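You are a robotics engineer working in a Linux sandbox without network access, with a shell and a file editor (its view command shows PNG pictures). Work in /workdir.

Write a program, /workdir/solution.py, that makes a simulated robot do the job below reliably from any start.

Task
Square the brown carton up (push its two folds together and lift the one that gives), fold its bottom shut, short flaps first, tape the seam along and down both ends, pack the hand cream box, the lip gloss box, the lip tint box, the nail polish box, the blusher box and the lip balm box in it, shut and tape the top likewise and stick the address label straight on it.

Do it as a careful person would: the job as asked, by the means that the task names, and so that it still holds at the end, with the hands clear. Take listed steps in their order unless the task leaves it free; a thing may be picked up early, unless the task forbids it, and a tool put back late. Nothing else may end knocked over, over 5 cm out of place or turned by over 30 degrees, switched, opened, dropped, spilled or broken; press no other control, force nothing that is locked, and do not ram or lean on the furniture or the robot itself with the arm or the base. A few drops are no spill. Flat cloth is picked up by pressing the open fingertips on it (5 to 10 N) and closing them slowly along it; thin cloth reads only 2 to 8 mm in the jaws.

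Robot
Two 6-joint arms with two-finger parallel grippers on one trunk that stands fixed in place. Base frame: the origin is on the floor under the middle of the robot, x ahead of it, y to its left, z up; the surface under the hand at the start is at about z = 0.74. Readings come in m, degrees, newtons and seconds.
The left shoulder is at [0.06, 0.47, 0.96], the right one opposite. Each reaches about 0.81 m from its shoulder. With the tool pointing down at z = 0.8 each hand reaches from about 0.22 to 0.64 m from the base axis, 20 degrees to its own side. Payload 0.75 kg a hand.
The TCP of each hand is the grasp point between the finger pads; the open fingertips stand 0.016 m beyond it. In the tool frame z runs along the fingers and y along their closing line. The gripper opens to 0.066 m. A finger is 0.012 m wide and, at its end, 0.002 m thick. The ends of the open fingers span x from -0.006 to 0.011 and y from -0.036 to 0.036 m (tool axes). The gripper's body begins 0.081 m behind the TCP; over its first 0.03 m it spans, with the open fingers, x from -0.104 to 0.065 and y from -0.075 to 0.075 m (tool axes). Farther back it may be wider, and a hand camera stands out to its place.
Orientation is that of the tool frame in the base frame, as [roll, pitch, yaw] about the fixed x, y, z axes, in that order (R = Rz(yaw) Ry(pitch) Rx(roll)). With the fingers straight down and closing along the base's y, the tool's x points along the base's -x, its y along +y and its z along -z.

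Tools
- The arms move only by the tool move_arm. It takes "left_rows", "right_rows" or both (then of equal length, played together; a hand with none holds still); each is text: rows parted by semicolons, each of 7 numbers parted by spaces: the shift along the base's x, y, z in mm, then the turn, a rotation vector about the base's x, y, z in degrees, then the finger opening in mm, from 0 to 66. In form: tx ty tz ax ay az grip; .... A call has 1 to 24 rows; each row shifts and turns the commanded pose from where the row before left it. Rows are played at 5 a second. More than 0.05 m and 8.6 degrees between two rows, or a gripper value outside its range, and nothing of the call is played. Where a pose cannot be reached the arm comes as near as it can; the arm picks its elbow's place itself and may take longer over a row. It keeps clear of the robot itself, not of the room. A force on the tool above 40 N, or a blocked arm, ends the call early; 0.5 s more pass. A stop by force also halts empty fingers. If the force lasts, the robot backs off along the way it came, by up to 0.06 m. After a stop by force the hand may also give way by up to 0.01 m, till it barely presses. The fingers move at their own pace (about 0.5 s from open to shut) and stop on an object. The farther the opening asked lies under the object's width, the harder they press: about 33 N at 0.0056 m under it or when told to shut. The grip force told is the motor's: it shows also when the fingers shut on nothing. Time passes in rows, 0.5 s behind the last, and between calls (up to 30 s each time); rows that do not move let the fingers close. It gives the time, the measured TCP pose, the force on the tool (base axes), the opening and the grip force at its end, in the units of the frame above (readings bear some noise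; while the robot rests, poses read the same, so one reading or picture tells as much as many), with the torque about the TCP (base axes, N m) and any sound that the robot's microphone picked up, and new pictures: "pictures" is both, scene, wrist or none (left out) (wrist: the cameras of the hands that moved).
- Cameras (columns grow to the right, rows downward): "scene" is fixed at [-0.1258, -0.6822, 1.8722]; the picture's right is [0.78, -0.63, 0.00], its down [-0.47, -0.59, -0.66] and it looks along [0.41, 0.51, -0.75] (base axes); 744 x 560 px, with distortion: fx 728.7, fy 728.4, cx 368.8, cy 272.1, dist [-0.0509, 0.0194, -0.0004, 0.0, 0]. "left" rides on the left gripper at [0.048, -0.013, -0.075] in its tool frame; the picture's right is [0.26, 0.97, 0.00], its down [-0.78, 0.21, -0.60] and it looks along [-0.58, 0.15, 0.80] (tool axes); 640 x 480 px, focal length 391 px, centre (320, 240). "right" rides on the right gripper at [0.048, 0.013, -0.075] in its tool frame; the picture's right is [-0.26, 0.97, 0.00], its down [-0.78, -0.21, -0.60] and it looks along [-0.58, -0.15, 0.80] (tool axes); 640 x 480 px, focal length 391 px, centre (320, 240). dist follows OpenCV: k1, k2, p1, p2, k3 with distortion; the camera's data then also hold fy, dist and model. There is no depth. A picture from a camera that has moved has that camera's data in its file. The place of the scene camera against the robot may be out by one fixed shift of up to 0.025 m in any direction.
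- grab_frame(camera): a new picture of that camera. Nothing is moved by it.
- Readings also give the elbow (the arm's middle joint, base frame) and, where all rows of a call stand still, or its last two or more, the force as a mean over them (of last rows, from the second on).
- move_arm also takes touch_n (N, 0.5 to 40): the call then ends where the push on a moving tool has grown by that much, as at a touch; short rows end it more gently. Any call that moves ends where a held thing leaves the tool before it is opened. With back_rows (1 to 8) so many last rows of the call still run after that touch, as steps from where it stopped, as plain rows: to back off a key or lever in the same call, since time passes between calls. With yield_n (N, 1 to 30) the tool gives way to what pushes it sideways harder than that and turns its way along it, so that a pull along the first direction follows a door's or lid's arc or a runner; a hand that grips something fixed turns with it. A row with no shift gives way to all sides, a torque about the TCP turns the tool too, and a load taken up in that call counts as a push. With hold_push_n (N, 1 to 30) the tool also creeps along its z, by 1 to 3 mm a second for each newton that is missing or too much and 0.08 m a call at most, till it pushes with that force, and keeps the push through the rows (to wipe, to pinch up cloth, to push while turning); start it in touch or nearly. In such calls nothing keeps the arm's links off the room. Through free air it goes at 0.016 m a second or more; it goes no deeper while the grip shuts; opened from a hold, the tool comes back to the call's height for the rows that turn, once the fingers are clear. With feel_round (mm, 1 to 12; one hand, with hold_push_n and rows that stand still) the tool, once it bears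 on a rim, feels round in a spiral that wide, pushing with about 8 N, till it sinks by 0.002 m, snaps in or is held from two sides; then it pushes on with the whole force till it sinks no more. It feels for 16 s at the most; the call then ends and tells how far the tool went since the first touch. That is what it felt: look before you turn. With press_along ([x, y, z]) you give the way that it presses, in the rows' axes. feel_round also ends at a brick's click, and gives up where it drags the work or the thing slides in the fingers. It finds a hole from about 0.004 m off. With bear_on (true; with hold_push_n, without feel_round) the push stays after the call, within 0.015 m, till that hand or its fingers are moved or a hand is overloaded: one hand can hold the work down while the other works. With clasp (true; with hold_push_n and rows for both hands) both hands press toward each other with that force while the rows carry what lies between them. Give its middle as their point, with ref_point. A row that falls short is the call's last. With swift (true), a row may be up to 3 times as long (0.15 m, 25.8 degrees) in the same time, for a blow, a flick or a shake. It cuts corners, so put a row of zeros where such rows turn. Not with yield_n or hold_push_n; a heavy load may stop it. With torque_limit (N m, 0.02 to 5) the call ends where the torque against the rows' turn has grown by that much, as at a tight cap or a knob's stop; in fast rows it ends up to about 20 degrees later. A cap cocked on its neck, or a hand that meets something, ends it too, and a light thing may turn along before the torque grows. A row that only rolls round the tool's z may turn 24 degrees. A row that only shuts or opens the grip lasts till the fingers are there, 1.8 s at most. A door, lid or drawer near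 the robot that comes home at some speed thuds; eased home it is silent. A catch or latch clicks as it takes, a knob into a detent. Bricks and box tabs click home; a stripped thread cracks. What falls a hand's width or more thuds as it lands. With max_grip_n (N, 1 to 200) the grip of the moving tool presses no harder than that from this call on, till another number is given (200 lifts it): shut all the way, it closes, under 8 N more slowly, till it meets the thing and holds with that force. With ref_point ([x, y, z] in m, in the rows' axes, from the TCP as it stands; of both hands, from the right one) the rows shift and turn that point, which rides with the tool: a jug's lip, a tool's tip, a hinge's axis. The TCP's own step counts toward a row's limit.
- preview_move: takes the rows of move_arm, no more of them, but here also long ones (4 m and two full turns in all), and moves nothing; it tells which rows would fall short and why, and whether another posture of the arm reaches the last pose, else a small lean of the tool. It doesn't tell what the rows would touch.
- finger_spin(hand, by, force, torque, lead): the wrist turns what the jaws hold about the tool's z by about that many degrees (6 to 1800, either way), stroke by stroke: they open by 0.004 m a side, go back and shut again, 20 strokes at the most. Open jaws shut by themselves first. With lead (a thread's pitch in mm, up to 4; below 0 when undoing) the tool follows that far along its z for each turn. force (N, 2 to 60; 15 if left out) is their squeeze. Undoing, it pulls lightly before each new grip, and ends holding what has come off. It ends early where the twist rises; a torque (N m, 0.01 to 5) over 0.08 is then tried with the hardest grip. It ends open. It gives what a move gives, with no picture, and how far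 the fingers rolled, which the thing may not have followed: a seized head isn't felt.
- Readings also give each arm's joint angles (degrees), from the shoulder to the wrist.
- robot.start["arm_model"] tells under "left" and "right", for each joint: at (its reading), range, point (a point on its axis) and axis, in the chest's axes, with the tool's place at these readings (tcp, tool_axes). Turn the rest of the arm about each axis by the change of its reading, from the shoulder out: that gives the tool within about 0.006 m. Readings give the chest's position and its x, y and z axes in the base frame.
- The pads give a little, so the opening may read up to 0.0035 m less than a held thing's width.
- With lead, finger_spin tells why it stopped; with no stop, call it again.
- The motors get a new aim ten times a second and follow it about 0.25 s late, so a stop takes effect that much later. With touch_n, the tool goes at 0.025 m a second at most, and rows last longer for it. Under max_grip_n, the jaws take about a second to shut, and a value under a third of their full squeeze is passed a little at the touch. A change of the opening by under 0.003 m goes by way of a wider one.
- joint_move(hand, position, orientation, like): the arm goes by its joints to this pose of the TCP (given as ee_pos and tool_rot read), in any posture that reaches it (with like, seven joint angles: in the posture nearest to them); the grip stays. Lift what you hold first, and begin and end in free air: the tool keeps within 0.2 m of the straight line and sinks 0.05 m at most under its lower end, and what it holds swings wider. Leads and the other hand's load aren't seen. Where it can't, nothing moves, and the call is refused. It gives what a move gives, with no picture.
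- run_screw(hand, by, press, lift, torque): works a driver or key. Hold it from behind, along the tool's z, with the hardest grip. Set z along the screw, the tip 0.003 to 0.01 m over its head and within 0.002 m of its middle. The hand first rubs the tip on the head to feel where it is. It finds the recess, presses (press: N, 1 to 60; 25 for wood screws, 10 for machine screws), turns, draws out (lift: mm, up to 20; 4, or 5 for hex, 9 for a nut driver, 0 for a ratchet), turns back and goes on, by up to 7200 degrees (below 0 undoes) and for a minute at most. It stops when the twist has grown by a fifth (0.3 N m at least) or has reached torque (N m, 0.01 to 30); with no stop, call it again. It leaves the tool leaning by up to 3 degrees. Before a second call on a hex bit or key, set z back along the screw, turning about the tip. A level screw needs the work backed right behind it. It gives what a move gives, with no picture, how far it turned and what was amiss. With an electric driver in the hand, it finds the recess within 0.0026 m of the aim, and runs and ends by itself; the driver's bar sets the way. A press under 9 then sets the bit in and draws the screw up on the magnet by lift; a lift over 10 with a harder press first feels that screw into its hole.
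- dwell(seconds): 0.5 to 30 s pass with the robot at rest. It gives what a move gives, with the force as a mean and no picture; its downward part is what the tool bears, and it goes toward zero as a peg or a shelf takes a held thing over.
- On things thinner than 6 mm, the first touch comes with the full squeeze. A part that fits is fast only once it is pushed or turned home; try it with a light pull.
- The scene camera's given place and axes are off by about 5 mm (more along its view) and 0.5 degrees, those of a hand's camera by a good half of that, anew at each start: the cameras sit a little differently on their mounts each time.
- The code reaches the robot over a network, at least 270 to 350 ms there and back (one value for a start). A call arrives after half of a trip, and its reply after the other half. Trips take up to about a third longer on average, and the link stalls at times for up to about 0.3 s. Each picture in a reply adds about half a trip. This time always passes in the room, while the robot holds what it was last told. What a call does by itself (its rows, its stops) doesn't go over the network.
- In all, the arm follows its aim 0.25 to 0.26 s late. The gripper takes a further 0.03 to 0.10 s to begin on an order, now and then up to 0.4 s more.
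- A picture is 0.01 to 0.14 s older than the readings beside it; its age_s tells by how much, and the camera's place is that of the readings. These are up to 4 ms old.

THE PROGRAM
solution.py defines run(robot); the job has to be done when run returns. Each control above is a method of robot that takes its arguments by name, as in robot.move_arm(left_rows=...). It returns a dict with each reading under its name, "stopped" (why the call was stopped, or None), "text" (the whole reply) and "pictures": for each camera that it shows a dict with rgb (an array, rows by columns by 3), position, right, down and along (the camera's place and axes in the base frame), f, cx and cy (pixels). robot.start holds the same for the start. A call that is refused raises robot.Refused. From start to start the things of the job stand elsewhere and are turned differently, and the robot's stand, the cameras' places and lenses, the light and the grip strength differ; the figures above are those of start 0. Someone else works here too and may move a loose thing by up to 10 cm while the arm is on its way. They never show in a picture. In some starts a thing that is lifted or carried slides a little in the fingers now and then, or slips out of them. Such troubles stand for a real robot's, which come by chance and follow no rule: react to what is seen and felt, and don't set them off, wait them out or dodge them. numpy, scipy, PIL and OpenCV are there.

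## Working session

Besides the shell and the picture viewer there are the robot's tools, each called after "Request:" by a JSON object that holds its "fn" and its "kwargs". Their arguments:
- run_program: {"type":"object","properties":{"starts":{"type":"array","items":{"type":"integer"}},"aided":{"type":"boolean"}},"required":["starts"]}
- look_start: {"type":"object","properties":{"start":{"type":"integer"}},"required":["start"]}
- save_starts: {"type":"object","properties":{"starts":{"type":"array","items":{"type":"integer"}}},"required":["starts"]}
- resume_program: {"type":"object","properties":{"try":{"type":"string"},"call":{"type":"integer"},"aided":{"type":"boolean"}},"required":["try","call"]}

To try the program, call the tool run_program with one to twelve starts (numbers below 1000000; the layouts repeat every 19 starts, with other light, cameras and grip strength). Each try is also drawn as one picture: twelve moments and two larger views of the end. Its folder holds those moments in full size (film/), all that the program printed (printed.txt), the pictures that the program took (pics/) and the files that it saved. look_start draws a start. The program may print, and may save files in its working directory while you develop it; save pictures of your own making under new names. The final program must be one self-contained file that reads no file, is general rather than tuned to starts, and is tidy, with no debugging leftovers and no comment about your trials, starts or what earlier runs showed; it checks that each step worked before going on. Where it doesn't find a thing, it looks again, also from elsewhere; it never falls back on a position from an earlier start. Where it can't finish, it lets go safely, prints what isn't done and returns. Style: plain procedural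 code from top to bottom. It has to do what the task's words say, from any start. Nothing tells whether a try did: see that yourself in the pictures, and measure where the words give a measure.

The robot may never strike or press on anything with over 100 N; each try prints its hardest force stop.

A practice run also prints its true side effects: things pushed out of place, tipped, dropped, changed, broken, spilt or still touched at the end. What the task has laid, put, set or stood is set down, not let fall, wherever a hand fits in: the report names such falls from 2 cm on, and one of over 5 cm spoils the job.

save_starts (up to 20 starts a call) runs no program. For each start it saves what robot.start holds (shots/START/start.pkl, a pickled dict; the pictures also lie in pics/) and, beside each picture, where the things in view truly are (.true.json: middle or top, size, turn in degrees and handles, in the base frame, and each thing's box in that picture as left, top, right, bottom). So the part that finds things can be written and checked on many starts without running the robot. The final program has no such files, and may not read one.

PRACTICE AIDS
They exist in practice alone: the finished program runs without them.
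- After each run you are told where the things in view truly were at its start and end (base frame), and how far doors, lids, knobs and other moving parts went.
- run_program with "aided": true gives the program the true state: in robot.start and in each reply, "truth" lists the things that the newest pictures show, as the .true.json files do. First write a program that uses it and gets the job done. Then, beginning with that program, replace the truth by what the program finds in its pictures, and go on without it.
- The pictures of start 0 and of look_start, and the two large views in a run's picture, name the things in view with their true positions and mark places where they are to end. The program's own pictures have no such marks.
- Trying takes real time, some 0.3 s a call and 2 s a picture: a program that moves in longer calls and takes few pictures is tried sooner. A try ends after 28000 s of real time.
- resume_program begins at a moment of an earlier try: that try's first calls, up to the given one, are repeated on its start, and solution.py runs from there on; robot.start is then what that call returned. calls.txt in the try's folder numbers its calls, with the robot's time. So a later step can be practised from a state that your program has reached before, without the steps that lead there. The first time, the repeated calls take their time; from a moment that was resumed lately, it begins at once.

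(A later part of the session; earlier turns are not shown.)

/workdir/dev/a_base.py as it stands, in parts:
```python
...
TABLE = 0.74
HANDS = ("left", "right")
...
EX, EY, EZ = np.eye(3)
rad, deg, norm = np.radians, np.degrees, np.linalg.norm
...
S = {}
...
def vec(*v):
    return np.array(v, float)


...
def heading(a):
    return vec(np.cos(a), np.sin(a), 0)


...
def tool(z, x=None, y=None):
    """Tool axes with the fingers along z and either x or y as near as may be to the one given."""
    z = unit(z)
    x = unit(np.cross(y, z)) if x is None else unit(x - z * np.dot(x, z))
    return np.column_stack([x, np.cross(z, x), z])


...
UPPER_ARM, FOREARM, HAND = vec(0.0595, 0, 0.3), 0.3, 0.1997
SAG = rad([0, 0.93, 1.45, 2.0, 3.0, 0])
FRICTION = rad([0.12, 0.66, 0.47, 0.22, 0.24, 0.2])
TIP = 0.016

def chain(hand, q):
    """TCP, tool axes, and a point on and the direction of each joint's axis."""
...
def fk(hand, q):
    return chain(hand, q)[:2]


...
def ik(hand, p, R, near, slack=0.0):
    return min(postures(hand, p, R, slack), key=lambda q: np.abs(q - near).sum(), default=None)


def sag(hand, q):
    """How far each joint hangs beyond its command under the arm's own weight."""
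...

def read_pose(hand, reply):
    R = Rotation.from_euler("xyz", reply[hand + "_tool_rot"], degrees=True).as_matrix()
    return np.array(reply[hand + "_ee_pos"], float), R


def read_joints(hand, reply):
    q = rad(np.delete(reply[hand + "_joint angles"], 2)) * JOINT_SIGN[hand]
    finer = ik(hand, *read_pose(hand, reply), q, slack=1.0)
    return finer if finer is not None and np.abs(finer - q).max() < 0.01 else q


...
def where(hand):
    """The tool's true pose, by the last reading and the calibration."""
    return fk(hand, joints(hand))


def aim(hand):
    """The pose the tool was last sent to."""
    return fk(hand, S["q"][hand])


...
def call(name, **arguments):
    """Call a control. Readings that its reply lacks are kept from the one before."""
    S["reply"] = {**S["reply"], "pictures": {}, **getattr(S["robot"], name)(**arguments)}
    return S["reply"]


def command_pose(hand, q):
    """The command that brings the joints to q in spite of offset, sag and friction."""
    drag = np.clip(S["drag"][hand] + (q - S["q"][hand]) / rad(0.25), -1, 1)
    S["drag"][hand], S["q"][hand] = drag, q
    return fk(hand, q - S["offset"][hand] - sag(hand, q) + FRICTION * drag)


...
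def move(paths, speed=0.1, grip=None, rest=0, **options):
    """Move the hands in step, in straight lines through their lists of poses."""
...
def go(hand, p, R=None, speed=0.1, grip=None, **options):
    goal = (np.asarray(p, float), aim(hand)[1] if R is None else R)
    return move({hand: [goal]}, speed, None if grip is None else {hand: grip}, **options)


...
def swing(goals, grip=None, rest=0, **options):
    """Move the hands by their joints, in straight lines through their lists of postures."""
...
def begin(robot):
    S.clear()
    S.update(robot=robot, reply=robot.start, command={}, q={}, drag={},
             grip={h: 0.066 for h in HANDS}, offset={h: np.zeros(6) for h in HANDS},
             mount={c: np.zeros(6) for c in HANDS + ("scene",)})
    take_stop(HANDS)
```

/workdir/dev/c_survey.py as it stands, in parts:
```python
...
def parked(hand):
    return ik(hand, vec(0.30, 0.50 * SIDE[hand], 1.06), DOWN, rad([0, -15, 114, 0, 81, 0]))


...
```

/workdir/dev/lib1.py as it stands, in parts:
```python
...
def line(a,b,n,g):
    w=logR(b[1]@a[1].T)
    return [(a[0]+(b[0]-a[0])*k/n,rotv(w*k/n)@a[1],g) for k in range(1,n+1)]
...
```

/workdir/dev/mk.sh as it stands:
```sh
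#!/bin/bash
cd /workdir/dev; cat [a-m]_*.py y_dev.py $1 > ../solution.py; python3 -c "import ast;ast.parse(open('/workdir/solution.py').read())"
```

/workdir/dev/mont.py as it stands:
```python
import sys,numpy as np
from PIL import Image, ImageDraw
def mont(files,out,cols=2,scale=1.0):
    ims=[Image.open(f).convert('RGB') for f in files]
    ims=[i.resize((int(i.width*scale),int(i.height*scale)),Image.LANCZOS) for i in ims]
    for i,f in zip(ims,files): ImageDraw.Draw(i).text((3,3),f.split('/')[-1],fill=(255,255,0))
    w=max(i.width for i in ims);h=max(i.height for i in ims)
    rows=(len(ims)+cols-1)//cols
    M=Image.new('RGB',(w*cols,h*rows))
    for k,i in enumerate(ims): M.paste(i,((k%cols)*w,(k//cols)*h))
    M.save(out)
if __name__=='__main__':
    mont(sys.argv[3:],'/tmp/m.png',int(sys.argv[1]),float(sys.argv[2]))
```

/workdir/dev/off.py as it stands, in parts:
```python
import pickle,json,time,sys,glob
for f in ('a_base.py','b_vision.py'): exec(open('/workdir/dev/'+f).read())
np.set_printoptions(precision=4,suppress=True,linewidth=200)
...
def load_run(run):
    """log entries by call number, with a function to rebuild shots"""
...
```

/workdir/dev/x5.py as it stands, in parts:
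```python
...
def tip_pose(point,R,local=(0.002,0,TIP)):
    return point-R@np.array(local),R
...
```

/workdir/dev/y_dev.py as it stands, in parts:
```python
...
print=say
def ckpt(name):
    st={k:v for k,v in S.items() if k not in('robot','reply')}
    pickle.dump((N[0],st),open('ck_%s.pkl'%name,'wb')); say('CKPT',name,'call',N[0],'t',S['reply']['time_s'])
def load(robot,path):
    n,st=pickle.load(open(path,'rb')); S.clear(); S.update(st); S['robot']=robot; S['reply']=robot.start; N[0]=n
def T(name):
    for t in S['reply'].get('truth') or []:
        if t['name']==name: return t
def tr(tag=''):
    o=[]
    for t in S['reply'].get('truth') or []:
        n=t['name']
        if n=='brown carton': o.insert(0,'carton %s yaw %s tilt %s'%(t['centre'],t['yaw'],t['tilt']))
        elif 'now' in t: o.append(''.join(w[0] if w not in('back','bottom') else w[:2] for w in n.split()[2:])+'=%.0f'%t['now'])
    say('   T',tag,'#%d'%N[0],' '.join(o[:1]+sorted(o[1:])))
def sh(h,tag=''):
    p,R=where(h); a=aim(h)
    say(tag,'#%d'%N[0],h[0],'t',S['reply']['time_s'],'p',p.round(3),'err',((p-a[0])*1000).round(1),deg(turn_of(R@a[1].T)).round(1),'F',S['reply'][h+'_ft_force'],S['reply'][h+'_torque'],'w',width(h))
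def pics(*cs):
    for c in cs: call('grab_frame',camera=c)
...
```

View /tmp/m.png

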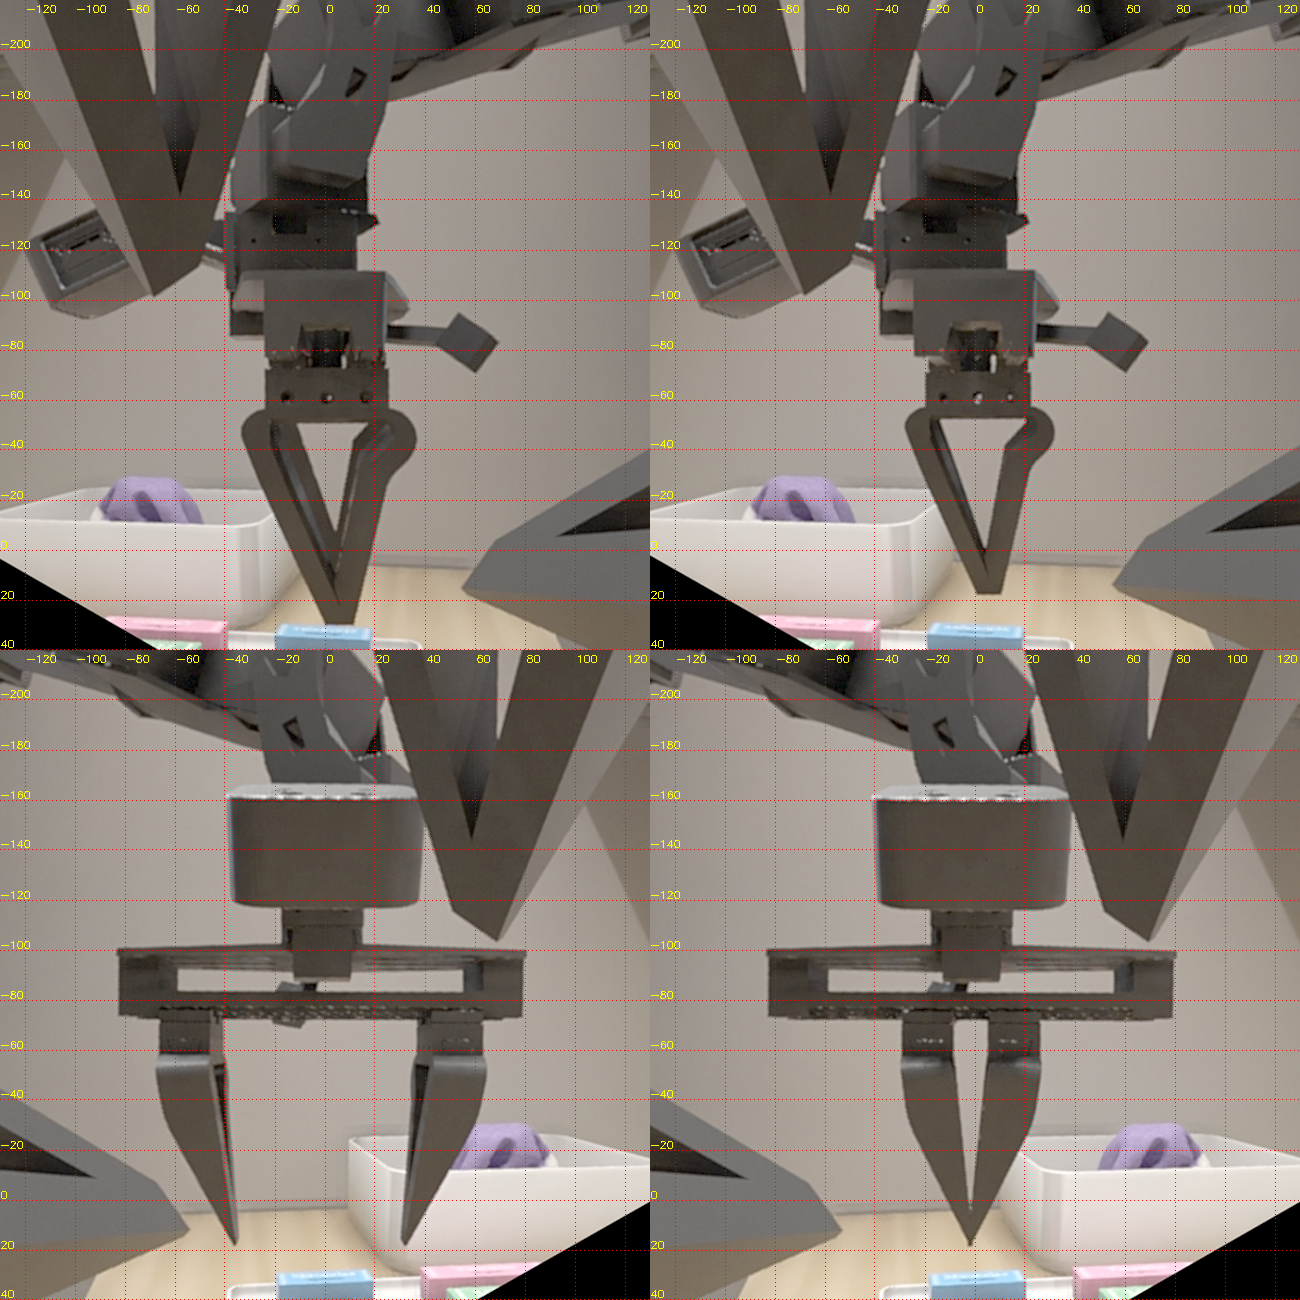

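```bash
cd /workdir/dev
cat > z_k.py <<'E'
exec(open('/workdir/dev/off.py').read())
rows=[]
for run in ('007','008','009','010','011','012'):
    L,_=load_run(run)
    for n,e in L.items():
        if e['name']!='move_arm' or e['r']['stopped']: continue
        for h in HANDS:
            q=read_joints(h,e['r']); qc=ik(h,*e['command'][h],q,1.0)
            if qc is None: continue
            p,R,pts,ax=chain(h,q); F=np.array(e['r'][h+'_ft_force']); Tq=np.array(e['r'][h+'_torque'])
            tau=np.einsum('ij,ij->i',ax,np.cross(p-pts,F)+Tq)
            rows.append([*(q-qc),*tau,*sag(h,q),*e['drag'][h],h=='left',int(run),n])
A=np.array(rows)
for j in range(6):
    M=np.column_stack([A[:,6+j],A[:,12+j],np.ones(len(A))]); c=np.linalg.lstsq(M,A[:,j],rcond=None)[0]
    print(j,'K',1/c[0],'sag x',c[1],'const deg',deg(c[2]),'rms deg',deg((A[:,j]-M@c).std()),'range',deg(A[:,j].min()),deg(A[:,j].max()))
free=(A[:,-2]==12)|((A[:,-2]==7)&(A[:,-1]<17))
for j in range(6):
    M=np.column_stack([A[free,12+j],A[free,18+j]]); c=np.linalg.lstsq(M,A[free,j],rcond=None)[0]
    print(j,'free: sag x',c[0],'fric deg',deg(c[1]),'rms',deg((A[free,j]-M@c).std()))
E
python3 z_k.py
```

```text
0 K 80.44500829168015 sag x 0.0 const deg 0.10154075742317169 rms deg 0.45138538113414983 range -5.529287316301632 6.915352725854458
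1 K 218.02809671395326 sag x 0.48979220795468964 const deg 0.354347336537092 rms deg 0.5727014611698892 range -1.1627148202093331 2.5801467627211756
2 K 350.33724211119926 sag x 1.2512017593480842 const deg -0.3388424452952882 rms deg 0.27723941447817774 range -0.926520008238653 1.851042667400124
3 K 89.5688552044412 sag x 2.5471064667156678 const deg -0.03841187360992526 rms deg 0.43625001571117367 range -3.6626364157526217 1.8037729907442164
4 K 1403.0322525636234 sag x 0.21247436892780436 const deg 0.13994582384804546 rms deg 0.3210702694050832 range -0.5619295606344817 0.9770541872252292
5 K 10.278241652111298 sag x 0.0 const deg 0.048009860284383234 rms deg 0.5835175082722339 range -4.483136414022501 3.738032172760696
0 free: sag x 0.0 fric deg -0.03397979197000509 rms 0.08975682641956943
1 free: sag x 0.9953587629122088 fric deg -0.5060788522754673 rms 0.292176481452216
2 free: sag x 0.691276685196893 fric deg -0.2210268186474428 rms 0.3115185375149119
3 free: sag x 2.531671885912277 fric deg -0.020096809435913136 rms 0.6444123339162902
4 free: sag x 0.7175789160552701 fric deg -0.09083408362459978 rms 0.20425618518304475
5 free: sag x 0.0 fric deg -0.052436479277694945 rms 0.6450550358279142
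```

```bash
cd /workdir/dev; python3 -c "import matplotlib" 2>&1; cat >> z_k.py <<'E'
im=np.full((640,1500,3),255,np.uint8)
for j in range(6):
    x=deg(A[:,j]-A[:,12+j]); y=A[:,6+j]; ox,oy=250+500*(j%3),160+320*(j//3)
    sx=230/abs(x).max(); sy=150/abs(y).max()
    cv2.line(im,(ox-240,oy),(ox+240,oy),(0,0,0)); cv2.line(im,(ox,oy-155),(ox,oy+155),(0,0,0))
    cv2.putText(im,'j%d xmax %.1f deg ymax %.2f Nm'%(j,abs(x).max(),abs(y).max()),(ox-240,oy-140),0,0.45,(0,0,0))
    for a,b,l in zip(x,y,A[:,-3]): cv2.circle(im,(int(ox+a*sx),int(oy-b*sy)),2,(255,0,0) if l else (0,0,255),-1)
cv2.imwrite('/tmp/m.png',im)
E
python3 z_k.py >/dev/null
```

```text
Traceback (most recent call last):
  File "<string>", line 1, in <module>
    import matplotlib
ModuleNotFoundError: No module named 'matplotlib'
```

View /tmp/m.png

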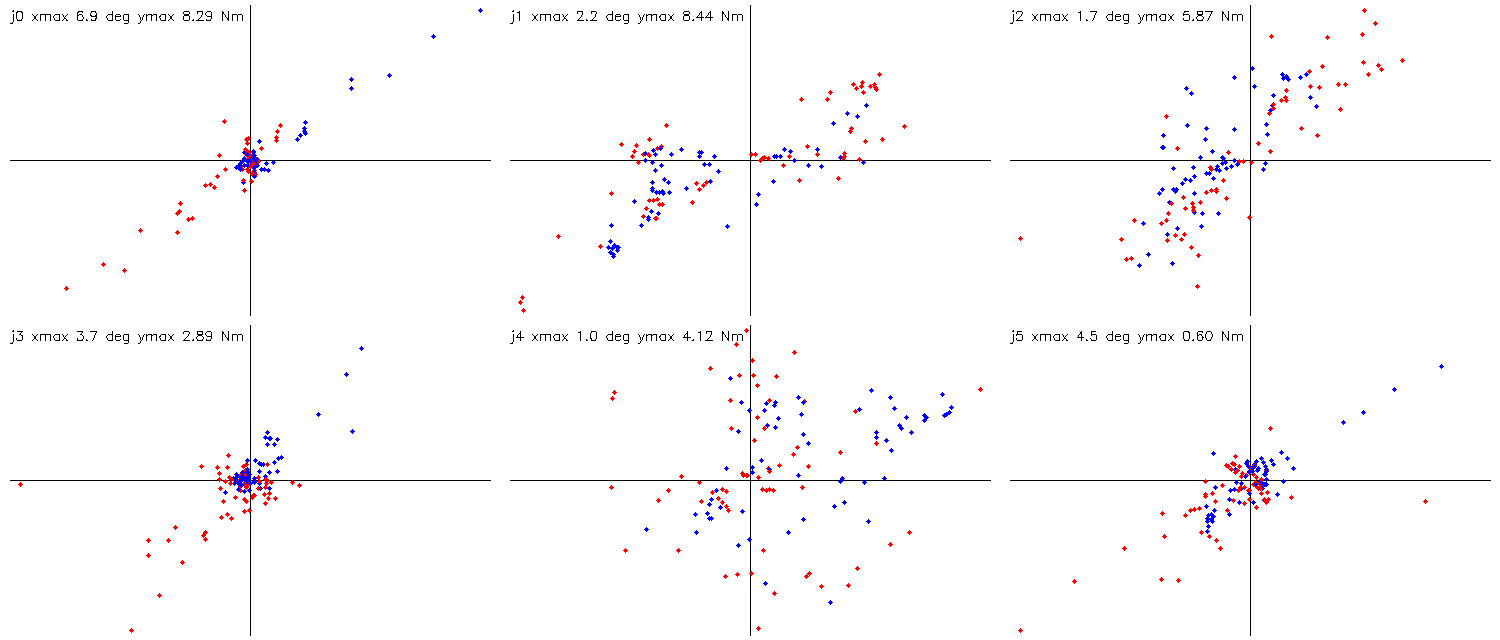

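```bash
cd /workdir/dev; python3 - <<'E'
s=open('a_base.py').read()
s=s.replace("""FRICTION = rad([0.12, 0.66, 0.47, 0.22, 0.24, 0.2])
""","""FRICTION = rad([0.08, 0.55, 0.35, 0.1, 0.15, 0.1])
STIFFNESS = vec(65, 400, 340, 70, 130, 10)
""").replace("SAG = rad([0, 0.93, 1.45, 2.0, 3.0, 0])","SAG = rad([0, 0.93, 1.2, 2.5, 2.5, 0])")
s=s.replace('''def read_pose(''','''def give(hand, q, force):
    """How far each joint gives way when the fingertips push with a force."""
    p, R, points, axes = chain(hand, q)
    return np.cross(axes, p + TIP * R[:, 2] - points) @ force / STIFFNESS


def read_pose(''')
s=s.replace('''    return fk(hand, q - S["offset"][hand] - sag(hand, q) + FRICTION * drag)''','''    extra = FRICTION * drag + give(hand, q, S["push"][hand]) - sag(hand, q)
    return fk(hand, q - S["offset"][hand] + extra)''')
s=s.replace('''offset={h: np.zeros(6) for h in HANDS},''','''offset={h: np.zeros(6) for h in HANDS},
             push={h: np.zeros(3) for h in HANDS},''')
open('a_base.py','w').write(s)
s=open('y_dev.py').read()
s=s.replace("S['reply']=robot.start; N[0]=n","S['reply']=robot.start; N[0]=n; S.setdefault('push',{h:np.zeros(3) for h in HANDS})")
s=s.replace("def pics(","""def tip_pose(point,R,local=(0.003,0,TIP)):
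    return point-R@np.array(local),R
def wall():
    for n in('right','left'):
        w=T('brown carton %s wall'%n)
        if w: return w['now']
    w=T('brown carton back wall'); return 180-w['now'] if w else None
def pics(""")
open('y_dev.py','w').write(s)
E
cat > x7.py <<'E'
RESUME=('007_start11','cal')
def main():
    x,y,yaw=S['flat']; o=vec(x,y-0.002,TABLE); X=heading(yaw); Y=heading(yaw+np.pi/2)
    def L(a,z,t=21):
        t=rad(t); return tip_pose(o+X*a+EZ*z,tool(X*np.sin(t)-EZ*np.cos(t),x=X),(0.008,0,TIP))
    def Rr(a,z,t=18):
        t=rad(t); return tip_pose(o+X*a+EZ*z,tool(-X*np.sin(t)-EZ*np.cos(t),x=-X),(0.008,0,TIP))
    qs={'left':[ik('left',*L(-0.112,0.10),parked('left'))],'right':[ik('right',*Rr(0.252,0.10),parked('right'))]}
    swing(qs)
    move({'left':[L(-0.112,0.02)],'right':[Rr(0.252,0.02)]},0.1)
    move({'left':[L(-0.112,0.003)],'right':[Rr(0.252,0.010)]},0.03,pictures='both'); sh('left');sh('right');tr()
    move({'left':[L(-0.100,0.003)],'right':[Rr(0.238,0.010)]},0.03); sh('left');sh('right');tr()
    def arc(a,t=18):
        a=rad(a); return Rr(0.1-0.002+0.14*np.cos(a),0.004+0.14*np.sin(a),t)
    for F in (3,6):
        S['push']={'left':F*X,'right':-F*X}
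        move({'left':[L(-0.100,0.003)],'right':[arc(2.4)]},0.03,rest=2); sh('left');sh('right');tr()
    move({'right':[arc(8)]},0.02,pictures='wrist'); sh('left');sh('right');tr()
    for F in (9,12):
        if wall()>4: break
        S['push']={'left':F*X,'right':-F*X}
        move({'left':[L(-0.100,0.003)],'right':[arc(8)]},0.03,rest=2); sh('left');sh('right');tr()
    if wall()<4: return
    S['push']={'left':4*X,'right':-4*X}
    for a,t in ((15,18),(25,18),(35,22),(45,28),(55,34),(65,40)):
        move({'left':[L(-0.100,0.003,21)],'right':[arc(a,t)]},0.04); sh('left');sh('right');tr()
    pics('left','right','scene')
    ckpt('half')
    S['push']={'left':0*X,'right':0*X}
    p,R=aim('right'); go('right',p+0.08*X,pictures='both'); tr('right off')
    call('dwell',seconds=3); tr('later')
E
./mk.sh x7.py
```

```text
(no output)
```

Request:
{"fn": "resume_program", "kwargs": {"try": "007_start11", "call": 15, "aided": true}}

```text
start 11: the program ran to its end; ended at 68 s after 9 calls; force stops 0; side effects: pc carton left is still touched; picture: runs/013_start11/film.png
truly, at the start (base frame, m): brown carton middle [0.466, 0.104, 0.742], turned -91.0 degrees; hand cream box middle [0.587, 0.385, 0.762], turned -92.0 degrees; brown carton inside top [0.424, 0.105, 0.813], turned -91.0 degrees; lip gloss box middle [0.589, 0.46, 0.758], turned -92.0 degrees; lip tint box middle [0.445, 0.313, 0.759], turned -92.0 degrees; nail polish box middle [0.585, 0.31, 0.762], turned -92.0 degrees; blusher box middle [0.447, 0.388, 0.757], turned -92.0 degrees; lip balm box middle [0.449, 0.463, 0.758], turned -92.0 degrees; address label middle [0.441, -0.398, 0.82], turned -84.0 degrees; brown carton back bottom flap middle [0.379, -0.034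, 0.751], turned to 0.0 degrees (shut 90.0, open 0.0); brown carton front bottom flap middle [0.382, 0.106, 0.742], turned to 0.0 degrees (shut 90.0, open 0.0); brown carton right bottom flap middle [0.382, -0.064, 0.744], turned to -0.0 degrees (shut 90.0, open 0.0); brown carton left bottom flap middle [0.387, 0.136, 0.748], turned to 0.0 degrees (shut 90.0, open 0.0); brown carton back wall middle [0.463, -0.036, 0.751], turned to 178.0 degrees (shut 90.0, open 0.0); brown carton right wall middle [0.462, -0.067, 0.744], turned to 2.0 degrees (shut 90.0, open 0.0); brown carton left wall middle [0.467, 0.134, 0.748], turned to 2.0 degrees (shut 90.0, open 0.0)
truly, at the end (base frame, m): brown carton middle [0.458, 0.068, 0.742], turned -92.0 degrees; hand cream box middle [0.587, 0.385, 0.762], turned -92.0 degrees; brown carton inside top [0.416, 0.069, 0.813], turned -92.0 degrees; lip gloss box middle [0.589, 0.46, 0.758], turned -92.0 degrees; lip tint box middle [0.445, 0.313, 0.759], turned -92.0 degrees; nail polish box middle [0.585, 0.31, 0.762], turned -92.0 degrees; blusher box middle [0.447, 0.388, 0.757], turned -92.0 degrees; lip balm box middle [0.449, 0.463, 0.758], turned -92.0 degrees; address label middle [0.441, -0.398, 0.82], turned -84.0 degrees; brown carton back wall middle [0.453, -0.072, 0.751], turned to 178.0 degrees (shut 90.0, open 0.0); brown carton right bottom flap middle [0.372, -0.099, 0.744], turned to -0.0 degrees (shut 90.0, open 0.0); brown carton back bottom flap middle [0.369, -0.069, 0.751], turned to 0.0 degrees (shut 90.0, open 0.0); brown carton left wall middle [0.459, 0.098, 0.748], turned to 2.0 degrees (shut 90.0, open 0.0); brown carton back top flap middle [0.537, -0.075, 0.751], turned to 0.0 degrees (shut 90.0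, open 0.0); brown carton left bottom flap middle [0.379, 0.101, 0.748], turned to 0.0 degrees (shut 90.0, open 0.0); brown carton left top flap middle [0.539, 0.095, 0.748], turned to 0.0 degrees (shut 90.0, open 0.0)
truly, parts that move: brown carton back bottom flap turns from 90 (shut) to 0 (open) degrees: 0 at the start, 0 to 0 on the way, 0 at the end; brown carton front bottom flap turns from 90 (shut) to 0 (open) degrees: 0 at the start, 0 to 0 on the way, 0 at the end; brown carton right bottom flap turns from 90 (shut) to 0 (open) degrees: -0 at the start, -0 to -0 on the way, -0 at the end; brown carton left bottom flap turns from 90 (shut) to 0 (open) degrees: 0 at the start, 0 to 0 on the way, 0 at the end; brown carton back wall turns from 90 (shut) to 0 (open) degrees: 178 at the start, 178 to 178 on the way, 178 at the end; brown carton right wall turns from 90 (shut) to 0 (open) degrees: 2 at the start, 2 to 2 on the way, 2 at the end; brown carton left wall turns from 90 (shut) to 0 (open) degrees: 2 at the start, 2 to 2 on the way, 2 at the end; brown carton left top flap turns from 90 (shut) to 0 (open) degrees: 0 at the start, 0 to 0 on the way, 0 at the end
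```

```bash
cd /workdir/runs/013_start11; cat out.txt; python3 ../../dev/mont.py 3 0.7 p0*.png
```

```text
resumed /workdir/runs/007_start11/ck_cal.pkl
 #18 l t 58.5 p [0.475 0.233 0.757] err [-0.5  0.2  1.7] [-0.1  0.2 -0.3] F [-8.1, 4.3, 8.2] [0.06, 0.08, -0.09] w 0.0655
 #18 r t 58.5 p [ 0.468 -0.151  0.769] err [-0.5  6.7  6.4] [ 0.5 -1.4  2. ] F [-3.8, 0.0, 8.1] [-0.42, 0.04, 0.33] w 0.0662
   T  #18 carton [0.466, 0.104, 0.742] yaw -91.0 tilt 0 babof=0 batf=0 baw=178 lbof=0 ltf=0 lw=2
 #19 l t 60.5 p [0.48  0.227 0.757] err [4.3 7.1 1.6] [-0.1 -0.4  0.7] F [-8.2, 5.6, 7.5] [0.04, 0.33, -0.19] w 0.066
 #19 r t 60.5 p [ 0.471 -0.145  0.765] err [ 2.1 -1.5  2.1] [ 0.3 -0.  -0.2] F [-9.9, -7.4, 3.1] [0.17, -0.25, -0.08] w 0.0662
   T  #19 carton [0.467, 0.106, 0.742] yaw -92.0 tilt 0 batf=0 baw=178 ftf=0 lbof=0 ltf=0 lw=2
 #20 l t 62.0 p [0.479 0.225 0.757] err [4.1 4.8 1.7] [-0.1 -0.6  0.4] F [-9.4, 8.5, 4.2] [-0.02, -0.08, 0.07] w 0.066
 #20 r t 62.0 p [ 0.471 -0.144  0.765] err [ 2.1 -1.1  1.9] [ 0.1 -0.3  0. ] F [-3.7, -6.3, 2.9] [0.05, 0.17, 0.05] w 0.0662
   T  #20 carton [0.466, 0.105, 0.742] yaw -91.0 tilt 0 batf=0 baw=178 ftf=0 lbof=0 ltf=0 lw=2
 #21 l t 63.5 p [0.479 0.225 0.757] err [4.2 4.7 1.7] [-0.  -0.7  0.3] F [-2.5, 9.1, 5.6] [-0.04, 0.4, -0.16] w 0.066
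 #21 r t 63.5 p [ 0.47  -0.144  0.765] err [ 1.6 -0.4  2. ] [ 0.1 -0.3  0.2] F [-1.9, -8.4, 4.8] [-0.08, 0.28, 0.14] w 0.0662
   T  #21 carton [0.466, 0.105, 0.742] yaw -91.0 tilt 0 batf=0 baw=178 ftf=0 lbof=0 ltf=0 lw=2
 #22 l t 65.1 p [0.468 0.202 0.758] err [ -7.3 -18.    2.8] [-0.5 -0.5 -1.7] F [-8.4, 2.9, 3.6] [0.04, -0.23, 0.05] w 0.066
 #22 r t 65.1 p [ 0.456 -0.124  0.776] err [-12.4  18.5  -0.2] [ 0.6 -0.1  1.9] F [2.0, 1.7, -6.9] [0.08, -0.32, -0.04] w 0.0662
   T  #22 carton [0.46, 0.081, 0.742] yaw -92.0 tilt 0 babof=0 batf=0 baw=178 lbof=0 ltf=0 lw=2
 #23 l t 66.8 p [0.465 0.196 0.759] err [ -9.9 -24.8   3.7] [-0.7 -0.5 -2.4] F [-8.6, 4.4, 2.8] [0.07, -0.26, 0.06] w 0.066
 #23 r t 66.8 p [ 0.451 -0.116  0.777] err [-17.8  25.7   1.3] [ 0.8 -0.1  2.5] F [2.9, 2.7, -6.5] [-0.2, 0.17, 0.16] w 0.0662
   T  #23 carton [0.461, 0.074, 0.742] yaw -93.0 tilt 0 babof=0 batf=0 baw=178 lbof=0 ltf=0 lw=2
 #24 l t 68.2 p [0.462 0.189 0.759] err [-13.6 -31.5   3.8] [-0.9 -0.4 -2.9] F [-0.6, 2.4, 1.6] [0.06, 0.08, -0.11] w 0.066
 #24 r t 68.2 p [ 0.444 -0.108  0.779] err [-24.2  34.    2.5] [ 1.  -0.1  3.5] F [3.9, 2.4, -5.5] [-0.1, 0.03, 0.08] w 0.0662
   T  #24 carton [0.458, 0.068, 0.742] yaw -92.0 tilt 0 babof=0 batf=0 baw=178 fbof=0 lbof=0 ltf=0 lw=2
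CKPT end call 24 t 68.2
```

```bash
cd /workdir/dev; cat > x7.py <<'E'
RESUME=('007_start11','cal')
def main():
    x,y,yaw=S['flat']; o=vec(x,y-0.002,TABLE); X=heading(yaw); Y=heading(yaw+np.pi/2)
    def L(a,z,t=21):
        t=rad(t); return tip_pose(o+X*a+EZ*z,tool(X*np.sin(t)-EZ*np.cos(t),x=X),(0.008,0,TIP))
    def Rr(a,z,t=20):
        t=rad(t); return tip_pose(o+X*a+EZ*z,tool(-X*np.sin(t)-EZ*np.cos(t),x=-X),(0.008,0,TIP))
    qs={'left':[ik('left',*L(-0.122,0.10),parked('left'))],'right':[ik('right',*Rr(0.25,0.10,5),parked('right'))]}
    swing(qs)
    move({'left':[L(-0.122,0.02)],'right':[Rr(0.25,0.02,5)]},0.1)
    move({'left':[L(-0.122,0.003)],'right':[Rr(0.25,0.002,5)]},0.03)
    move({'right':[Rr(0.218,0.002,5),Rr(0.226,0.002,10),Rr(0.226,0.002,20)]},0.03,pictures='both'); sh('left');sh('right');tr()
    z0=where('right')[0][2]-aim('right')[0][2]+0.002-0.0034
    o=o-0.02*X
    def arc(a,t=20):
        a=rad(a); return Rr(0.1+0.14*np.cos(a),z0+0.002+0.14*np.sin(a),t)
    move({'right':[Rr(0.246,0.02),Rr(0.246,z0+0.008)]},0.03,rest=2); sh('right')
    ckpt('ready')
    for F in (3,6):
        S['push']={'left':F*X,'right':-F*X}
        move({'left':[L(-0.100,0.003)],'right':[arc(2.4)]},0.03,rest=2); sh('left');sh('right');tr()
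    move({'right':[arc(7)]},0.02,pictures='wrist'); sh('left');sh('right');tr()
    for F in (9,12):
        if wall()>4: break
        S['push']={'left':F*X,'right':-F*X}
        move({'left':[L(-0.100,0.003)],'right':[arc(7)]},0.03,rest=2); sh('left');sh('right');tr()
    if wall()<4: return
    S['push']={'left':4*X,'right':-4*X}
    for a,t in ((15,20),(25,20),(35,22),(45,28),(55,34),(65,40)):
        move({'left':[L(-0.100,0.003,21)],'right':[arc(a,t)]},0.04); sh('left');sh('right');tr()
    pics('left','right','scene')
    ckpt('half')
    S['push']={'left':0*X,'right':0*X}
    p,R=aim('right'); go('right',p+0.08*X,pictures='both'); tr('right off')
    call('dwell',seconds=3); tr('later')
E
./mk.sh x7.py
```

```text
(no output)
```

Request:
{"fn": "resume_program", "kwargs": {"try": "007_start11", "call": 15, "aided": true}}

```text
start 11: the program ran to its end; ended at 90 s after 21 calls; force stops 0; side effects: pc carton left is still touched; picture: runs/014_start11/film.png
truly, at the start (base frame, m): brown carton middle [0.466, 0.104, 0.742], turned -91.0 degrees; hand cream box middle [0.587, 0.385, 0.762], turned -92.0 degrees; brown carton inside top [0.424, 0.105, 0.813], turned -91.0 degrees; lip gloss box middle [0.589, 0.46, 0.758], turned -92.0 degrees; lip tint box middle [0.445, 0.313, 0.759], turned -92.0 degrees; nail polish box middle [0.585, 0.31, 0.762], turned -92.0 degrees; blusher box middle [0.447, 0.388, 0.757], turned -92.0 degrees; lip balm box middle [0.449, 0.463, 0.758], turned -92.0 degrees; address label middle [0.441, -0.398, 0.82], turned -84.0 degrees; brown carton back bottom flap middle [0.379, -0.034, 0.751], turned to 0.0 degrees (shut 90.0, open 0.0); brown carton front bottom flap middle [0.382,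 0.106, 0.742], turned to 0.0 degrees (shut 90.0, open 0.0); brown carton right bottom flap middle [0.382, -0.064, 0.744], turned to -0.0 degrees (shut 90.0, open 0.0); brown carton left bottom flap middle [0.387, 0.136, 0.748], turned to 0.0 degrees (shut 90.0, open 0.0); brown carton back wall middle [0.463, -0.036, 0.751], turned to 178.0 degrees (shut 90.0, open 0.0); brown carton right wall middle [0.462, -0.067, 0.744], turned to 2.0 degrees (shut 90.0, open 0.0); brown carton left wall middle [0.467, 0.134, 0.748], turned to 2.0 degrees (shut 90.0, open 0.0)
truly, at the end (base frame, m): hand cream box middle [0.587, 0.385, 0.762], turned -92.0 degrees; brown carton inside top [0.424, 0.108, 0.813], turned -92.0 degrees; lip gloss box middle [0.589, 0.46, 0.758], turned -92.0 degrees; lip tint box middle [0.445, 0.313, 0.759], turned -92.0 degrees; nail polish box middle [0.585, 0.31, 0.762], turned -92.0 degrees; blusher box middle [0.447, 0.388, 0.757], turned -92.0 degrees; lip balm box middle [0.449, 0.463, 0.758], turned -92.0 degrees; address label middle [0.441, -0.398, 0.82], turned -84.0 degrees; brown carton left wall middle [0.468, 0.145, 0.776], turned to 25.7 degrees (shut 90.0, open 0.0); brown carton left bottom flap middle [0.388, 0.147, 0.776], turned to 0.0 degrees (shut 90.0, open 0.0); brown carton left top flap middle [0.548, 0.142, 0.776], turned to 0.0 degrees (shut 90.0, open 0.0); brown carton right wall middle [0.461, -0.057, 0.772], turned to 25.7 degrees (shut 90.0, open 0.0); brown carton back wall middle [0.462, -0.019, 0.806], turned to 154.3 degrees (shut 90.0, open 0.0); brown carton front bottom flap middle [0.383, 0.11, 0.742], turned to 0.1 degrees (shut 90.0, open 0.0); brown carton right top flap middle [0.54, -0.06, 0.772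], turned to 0.0 degrees (shut 90.0, open 0.0); brown carton right bottom flap middle [0.381, -0.054, 0.772], turned to -0.0 degrees (shut 90.0, open 0.0)
truly, parts that move: brown carton back bottom flap turns from 90 (shut) to 0 (open) degrees: 0 at the start, 0 to 0 on the way, 0 at the end; brown carton front bottom flap turns from 90 (shut) to 0 (open) degrees: 0 at the start, 0 to 0.1 on the way, 0.1 at the end; brown carton right bottom flap turns from 90 (shut) to 0 (open) degrees: -0 at the start, -0 to -0 on the way, -0 at the end; brown carton left bottom flap turns from 90 (shut) to 0 (open) degrees: 0 at the start, 0 to 0 on the way, 0 at the end; brown carton back wall turns from 90 (shut) to 0 (open) degrees: 178 at the start, 109.7 to 178 on the way, 154.3 at the end; brown carton right wall turns from 90 (shut) to 0 (open) degrees: 2 at the start, 2 to 70.3 on the way, 25.7 at the end; brown carton left wall turns from 90 (shut) to 0 (open) degrees: 2 at the start, 2 to 70.3 on the way, 25.7 at the end; brown carton right top flap turns from 90 (shut) to 0 (open) degrees: -0 at the start, -0 to -0 on the way, 0 at the end
```

```bash
cd /workdir/runs/014_start11; cat out.txt; python3 ../../dev/mont.py 3 0.7 p0*.png
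```

```text
resumed /workdir/runs/007_start11/ck_cal.pkl
 #19 l t 62.4 p [0.476 0.244 0.757] err [0.8 1.3 1.4] [-0.2  0.  -0.3] F [-2.9, 1.7, 4.8] [-0.01, 0.12, -0.14] w 0.066
 #19 r t 62.4 p [ 0.469 -0.13   0.756] err [0.5 2.  2.1] [ 0.2 -0.2  0.5] F [10.0, 5.9, -2.2] [-0.17, 0.14, 0.12] w 0.0656
   T  #19 lw=2 batf=0 baw=178 fbof=0 ftf=0 lbof=0 ltf=0
 #20 r t 65.1 p [ 0.47  -0.132  0.762] err [ 1.4 -0.3  1.1] [ 0.  -0.5  0. ] F [0.8, 0.5, 4.3] [-0.18, 0.25, 0.14] w 0.066
CKPT ready call 20 t 65.1
 #21 l t 66.8 p [0.478 0.243 0.756] err [1.9 2.3 1.3] [ 0.1 -0.3  0.2] F [-6.3, 7.1, 5.8] [0.01, -0.01, 0.01] w 0.066
 #21 r t 66.8 p [ 0.47  -0.128  0.761] err [ 0.8 -2.6 -0.2] [-0.1 -0.3  0. ] F [-12.6, -11.4, 3.3] [-0.03, -0.35, -0.01] w 0.066
   T  #21 lw=2 babof=0 batf=0 baw=178 ftf=0 lbof=0 ltf=0
 #22 l t 68.3 p [0.478 0.242 0.756] err [2.2 2.1 1.4] [-0.1 -0.4  0.1] F [-3.1, 9.3, 5.7] [0.22, 0.12, -0.16] w 0.066
 #22 r t 68.3 p [ 0.47  -0.128  0.761] err [ 1.6 -2.8 -0.1] [-0.2 -0.2 -0. ] F [-12.0, -15.1, 2.7] [0.16, -0.26, -0.13] w 0.066
   T  #22 lw=2 babof=0 batf=0 baw=178 ftf=0 lbof=0 ltf=0
 #23 l t 69.7 p [0.478 0.242 0.756] err [2.1 1.9 1.4] [-0.2 -0.5 -0.2] F [-3.7, 8.9, 5.0] [0.19, 0.11, -0.14] w 0.066
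 #23 r t 69.7 p [ 0.468 -0.128  0.766] err [-0.6 -3.7 -6.3] [-0.6  0.7 -0. ] F [0.5, -7.1, -7.7] [0.15, -0.23, -0.2] w 0.066
   T  #23 lw=2 babof=0 batf=0 baw=178 ftf=0 lbof=0 ltf=0
 #24 l t 71.4 p [0.478 0.242 0.756] err [2.2 2.  1.3] [-0.2 -0.4 -0. ] F [-5.0, 13.1, 6.5] [0.21, 0.2, -0.17] w 0.066
 #24 r t 71.4 p [ 0.47  -0.129  0.768] err [ 0.7 -3.8 -4.3] [-0.6  0.2  0.1] F [7.8, -6.9, -6.9] [-0.15, 0.07, 0.06] w 0.066
   T  #24 lw=4 babof=0 batf=0 baw=176 ftf=0 lbof=0 ltf=0
 #25 l t 72.9 p [0.478 0.242 0.756] err [2.2 2.1 1.3] [-0.2 -0.3  0.1] F [-3.0, 16.3, 6.9] [0.0, 0.4, -0.07] w 0.066
 #25 r t 72.9 p [ 0.471 -0.128  0.768] err [ 1.7 -3.4 -4.1] [-0.4 -0.1  0.1] F [8.7, -9.0, -7.0] [-0.24, 0.07, 0.03] w 0.066
   T  #25 lw=5 babof=0 batf=0 baw=175 ftf=0 lbof=0 ltf=0
 #26 l t 74.3 p [0.478 0.242 0.756] err [2.3 2.  1.3] [-0.2 -0.3  0.1] F [3.2, 5.9, 5.6] [0.17, 0.38, -0.22] w 0.066
 #26 r t 74.3 p [ 0.471 -0.127  0.785] err [ 1.5 -5.9 -6.5] [-0.5  0.2  0. ] F [-0.5, -6.2, -7.1] [0.18, -0.36, -0.13] w 0.066
   T  #26 lw=5 babof=0 batf=0 baw=175 ftf=0 lbof=0 ltf=0
 #27 l t 76.0 p [0.478 0.242 0.756] err [2.3 2.  1.3] [-0.2 -0.3  0.2] F [2.4, 5.4, 3.9] [0.14, 0.36, -0.21] w 0.066
 #27 r t 76.0 p [ 0.475 -0.124  0.808] err [  6.3 -11.3  -5.9] [-0.6  0.  -0. ] F [0.0, -7.8, -5.6] [0.16, -0.3, -0.03] w 0.066
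   T  #27 lw=5 batf=0 baw=175 fbof=0 ftf=0 lbof=0 ltf=0
 #28 l t 77.4 p [0.479 0.244 0.756] err [2.9 3.3 1.3] [-0.2 -0.3  0.4] F [0.9, 6.0, 5.2] [0.11, 0.17, -0.14] w 0.066
 #28 r t 77.4 p [ 0.479 -0.117  0.829] err [  9.6 -16.2  -6.1] [-1.  -0.2 -0.1] F [-1.2, -10.5, -5.6] [-0.04, -0.31, 0.27] w 0.066
   T  #28 lw=14 batf=0 baw=166 fbof=0 ftf=0 lbof=0 ltf=0
 #29 l t 78.9 p [0.479 0.244 0.756] err [2.9 3.2 1.4] [-0.2 -0.4  0.2] F [0.9, 6.6, 5.4] [0.13, 0.34, -0.31] w 0.066
 #29 r t 78.9 p [ 0.473 -0.09   0.852] err [ 3.7 -3.5 -0.3] [-0.1 -0.4 -0.2] F [14.2, 3.3, -0.3] [-0.22, 0.25, 0.28] w 0.0659
   T  #29 lw=45 babof=0 batf=0 baw=135 fbof=0 ftf=0 lbof=0 ltf=0
 #30 l t 80.5 p [0.479 0.244 0.757] err [2.9 3.2 1.5] [-0.2 -0.5  0. ] F [1.6, 5.6, 5.2] [0.03, 0.31, -0.17] w 0.066
 #30 r t 80.5 p [ 0.473 -0.073  0.866] err [ 2.8 -4.  -0.4] [-0.2 -0.3 -0.3] F [6.3, -1.4, -0.1] [-0.17, 0.25, 0.32] w 0.066
   T  #30 lw=55 babof=0 batf=0 baw=125 fbof=0 ftf=0 lbof=0 ltf=0
 #31 l t 82.0 p [0.477 0.241 0.756] err [1.8 1.  1.3] [-0.2 -0.3  0.2] F [-3.9, 6.9, 4.7] [-0.03, -0.04, 0.03] w 0.066
 #31 r t 82.0 p [ 0.47  -0.046  0.882] err [-0.7  2.7  5.2] [ 0.2 -0.5  0.4] F [-8.0, -9.6, 2.3] [-0.1, 0.09, 0.15] w 0.066
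   T  #31 lw=69 babof=0 batf=0 baw=111 fbof=0 ftf=0 lbof=0 ltf=0
CKPT half call 34 t 82.0
   T right off #35 lw=26 baw=154 fbof=0 lbof=0 ltf=0 rbof=-0 rtf=0 rw=26
   T later #36 lw=26 baw=154 fbof=0 lbof=0 ltf=0 rbof=-0 rtf=0 rw=26
CKPT end call 36 t 89.6
```

```bash
cd /workdir/dev
cat > x8.py <<'E'
RESUME=('014_start11','half')
def main():
    x,y,yaw=S['flat']; X=heading(yaw); Y=heading(yaw+np.pi/2); o=vec(x+0.002,y-0.002,TABLE)-0.022*X
    def L(a,z,t=21):
        t=rad(t); return tip_pose(o+X*a+EZ*z,tool(X*np.sin(t)-EZ*np.cos(t),x=X),(0.008,0,TIP))
    def Rr(a,z,t=20):
        t=rad(t); return tip_pose(o+X*a+EZ*z,tool(-X*np.sin(t)-EZ*np.cos(t),x=-X),(0.008,0,TIP))
    def arc(a,t=20,r=0.14):
        a=rad(a); return Rr(0.1+r*np.cos(a),0.003+r*np.sin(a),t)
    S['push']={'left':3*X,'right':-4*X-5*EZ}
    move({'left':[L(-0.100,0.004,28)],'right':[arc(75,42)]},0.03,pictures='scene'); sh('left');sh('right');tr()
    S['push']={'left':0*X,'right':-3.5*X-10*EZ}
    move({'left':[L(-0.110,0.004,28)],'right':[arc(76,42)]},0.02); sh('left');sh('right');tr()
    move({'left':[L(-0.12,0.06,28),L(-0.22,0.16,10)]},0.1); sh('right');tr()
    for a in (85,95,105):
        S['push']['right']=-2.5*X-10*EZ
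        move({'right':[arc(a,45)]},0.03); sh('right');tr()
    pics('scene','right')
    ckpt('over')
    for a in (115,125,135):
        S['push']['right']=-1.5*X-7*EZ
        move({'right':[arc(a,50)]},0.03); sh('right');tr()
    pics('scene','right')
    S['push']['right']=0*X
    move({'right':[arc(120,50),arc(105,45,0.145),arc(95,45,0.16),arc(80,45,0.2)]},0.06,pictures='both'); tr('right off')
    call('dwell',seconds=5); tr('later')
E
./mk.sh x8.py
```

```text
(no output)
```

Request:
{"fn": "resume_program", "kwargs": {"try": "014_start11", "call": 34, "aided": true}}

```text
start 11: the program ran to its end; ended at 114 s after 15 calls; force stops 0; side effects: none; picture: runs/015_start11/film.png
truly, at the start (base frame, m): brown carton middle [0.466, 0.104, 0.742], turned -91.0 degrees; hand cream box middle [0.587, 0.385, 0.762], turned -92.0 degrees; brown carton inside top [0.424, 0.105, 0.813], turned -91.0 degrees; lip gloss box middle [0.589, 0.46, 0.758], turned -92.0 degrees; lip tint box middle [0.445, 0.313, 0.759], turned -92.0 degrees; nail polish box middle [0.585, 0.31, 0.762], turned -92.0 degrees; blusher box middle [0.447, 0.388, 0.757], turned -92.0 degrees; lip balm box middle [0.449, 0.463, 0.758], turned -92.0 degrees; address label middle [0.441, -0.398, 0.82], turned -84.0 degrees; brown carton back bottom flap middle [0.379, -0.034, 0.751], turned to 0.0 degrees (shut 90.0, open 0.0); brown carton front bottom flap middle [0.382, 0.106, 0.742], turned to 0.0 degrees (shut 90.0, open 0.0); brown carton right bottom flap middle [0.382, -0.064, 0.744], turned to -0.0 degrees (shut 90.0, open 0.0); brown carton left bottom flap middle [0.387, 0.136, 0.748], turned to 0.0 degrees (shut 90.0, open 0.0); brown carton back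 wall middle [0.463, -0.036, 0.751], turned to 178.0 degrees (shut 90.0, open 0.0); brown carton right wall middle [0.462, -0.067, 0.744], turned to 2.0 degrees (shut 90.0, open 0.0); brown carton left wall middle [0.467, 0.134, 0.748], turned to 2.0 degrees (shut 90.0, open 0.0)
truly, at the end (base frame, m): hand cream box middle [0.591, 0.417, 0.762], turned -93.0 degrees; brown carton inside top [0.43, 0.204, 0.813], turned -92.0 degrees; lip gloss box middle [0.594, 0.492, 0.758], turned -93.0 degrees; lip tint box middle [0.448, 0.349, 0.759], turned -92.0 degrees; nail polish box middle [0.587, 0.343, 0.762], turned -93.0 degrees; blusher box middle [0.451, 0.424, 0.757], turned -92.0 degrees; lip balm box middle [0.454, 0.498, 0.758], turned -92.0 degrees; address label middle [0.441, -0.398, 0.82], turned -84.0 degrees; brown carton back wall middle [0.468, 0.098, 0.838], turned to 138.7 degrees (shut 90.0, open 0.0); brown carton left wall middle [0.474, 0.252, 0.791], turned to 41.3 degrees (shut 90.0, open 0.0); brown carton right wall middle [0.467, 0.049, 0.789], turned to 41.3 degrees (shut 90.0, open 0.0); brown carton back top flap middle [0.552, 0.095, 0.838], turned to 0.0 degrees (shut 90.0, open 0.0); brown carton left bottom flap middle [0.394, 0.254, 0.791], turned to 0.1 degrees (shut 90.0, open 0.0); brown carton left top flap middle [0.554, 0.248, 0.791], turned to 0.7 degrees (shut 90.0, open 0.0); brown carton back bottom flap middle [0.385, 0.101, 0.838], turned to 0.0 degrees (shut 90.0, open 0.0); brown carton right top flap middle [0.546, 0.046, 0.788], turned to -0.0 degrees (shut 90.0, open 0.0)
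truly, parts that move: brown carton back bottom flap turns from 90 (shut) to 0 (open) degrees: 0 at the start, 0 to 0 on the way, 0 at the end; brown carton front bottom flap turns from 90 (shut) to 0 (open) degrees: 0 at the start, 0 to 0.1 on the way, 0.1 at the end; brown carton right bottom flap turns from 90 (shut) to 0 (open) degrees: -0 at the start, -0 to -0 on the way, -0 at the end; brown carton left bottom flap turns from 90 (shut) to 0 (open) degrees: 0 at the start, 0 to 0.1 on the way, 0.1 at the end; brown carton back wall turns from 90 (shut) to 0 (open) degrees: 178 at the start, 81.4 to 178 on the way, 138.7 at the end; brown carton right wall turns from 90 (shut) to 0 (open) degrees: 2 at the start, 2 to 83.5 on the way, 41.3 at the end; brown carton left wall turns from 90 (shut) to 0 (open) degrees: 2 at the start, 2 to 98.6 on the way, 41.3 at the end; brown carton right top flap turns from 90 (shut) to 0 (open) degrees: -0 at the start, -0 to -0 on the way, -0 at the end
```

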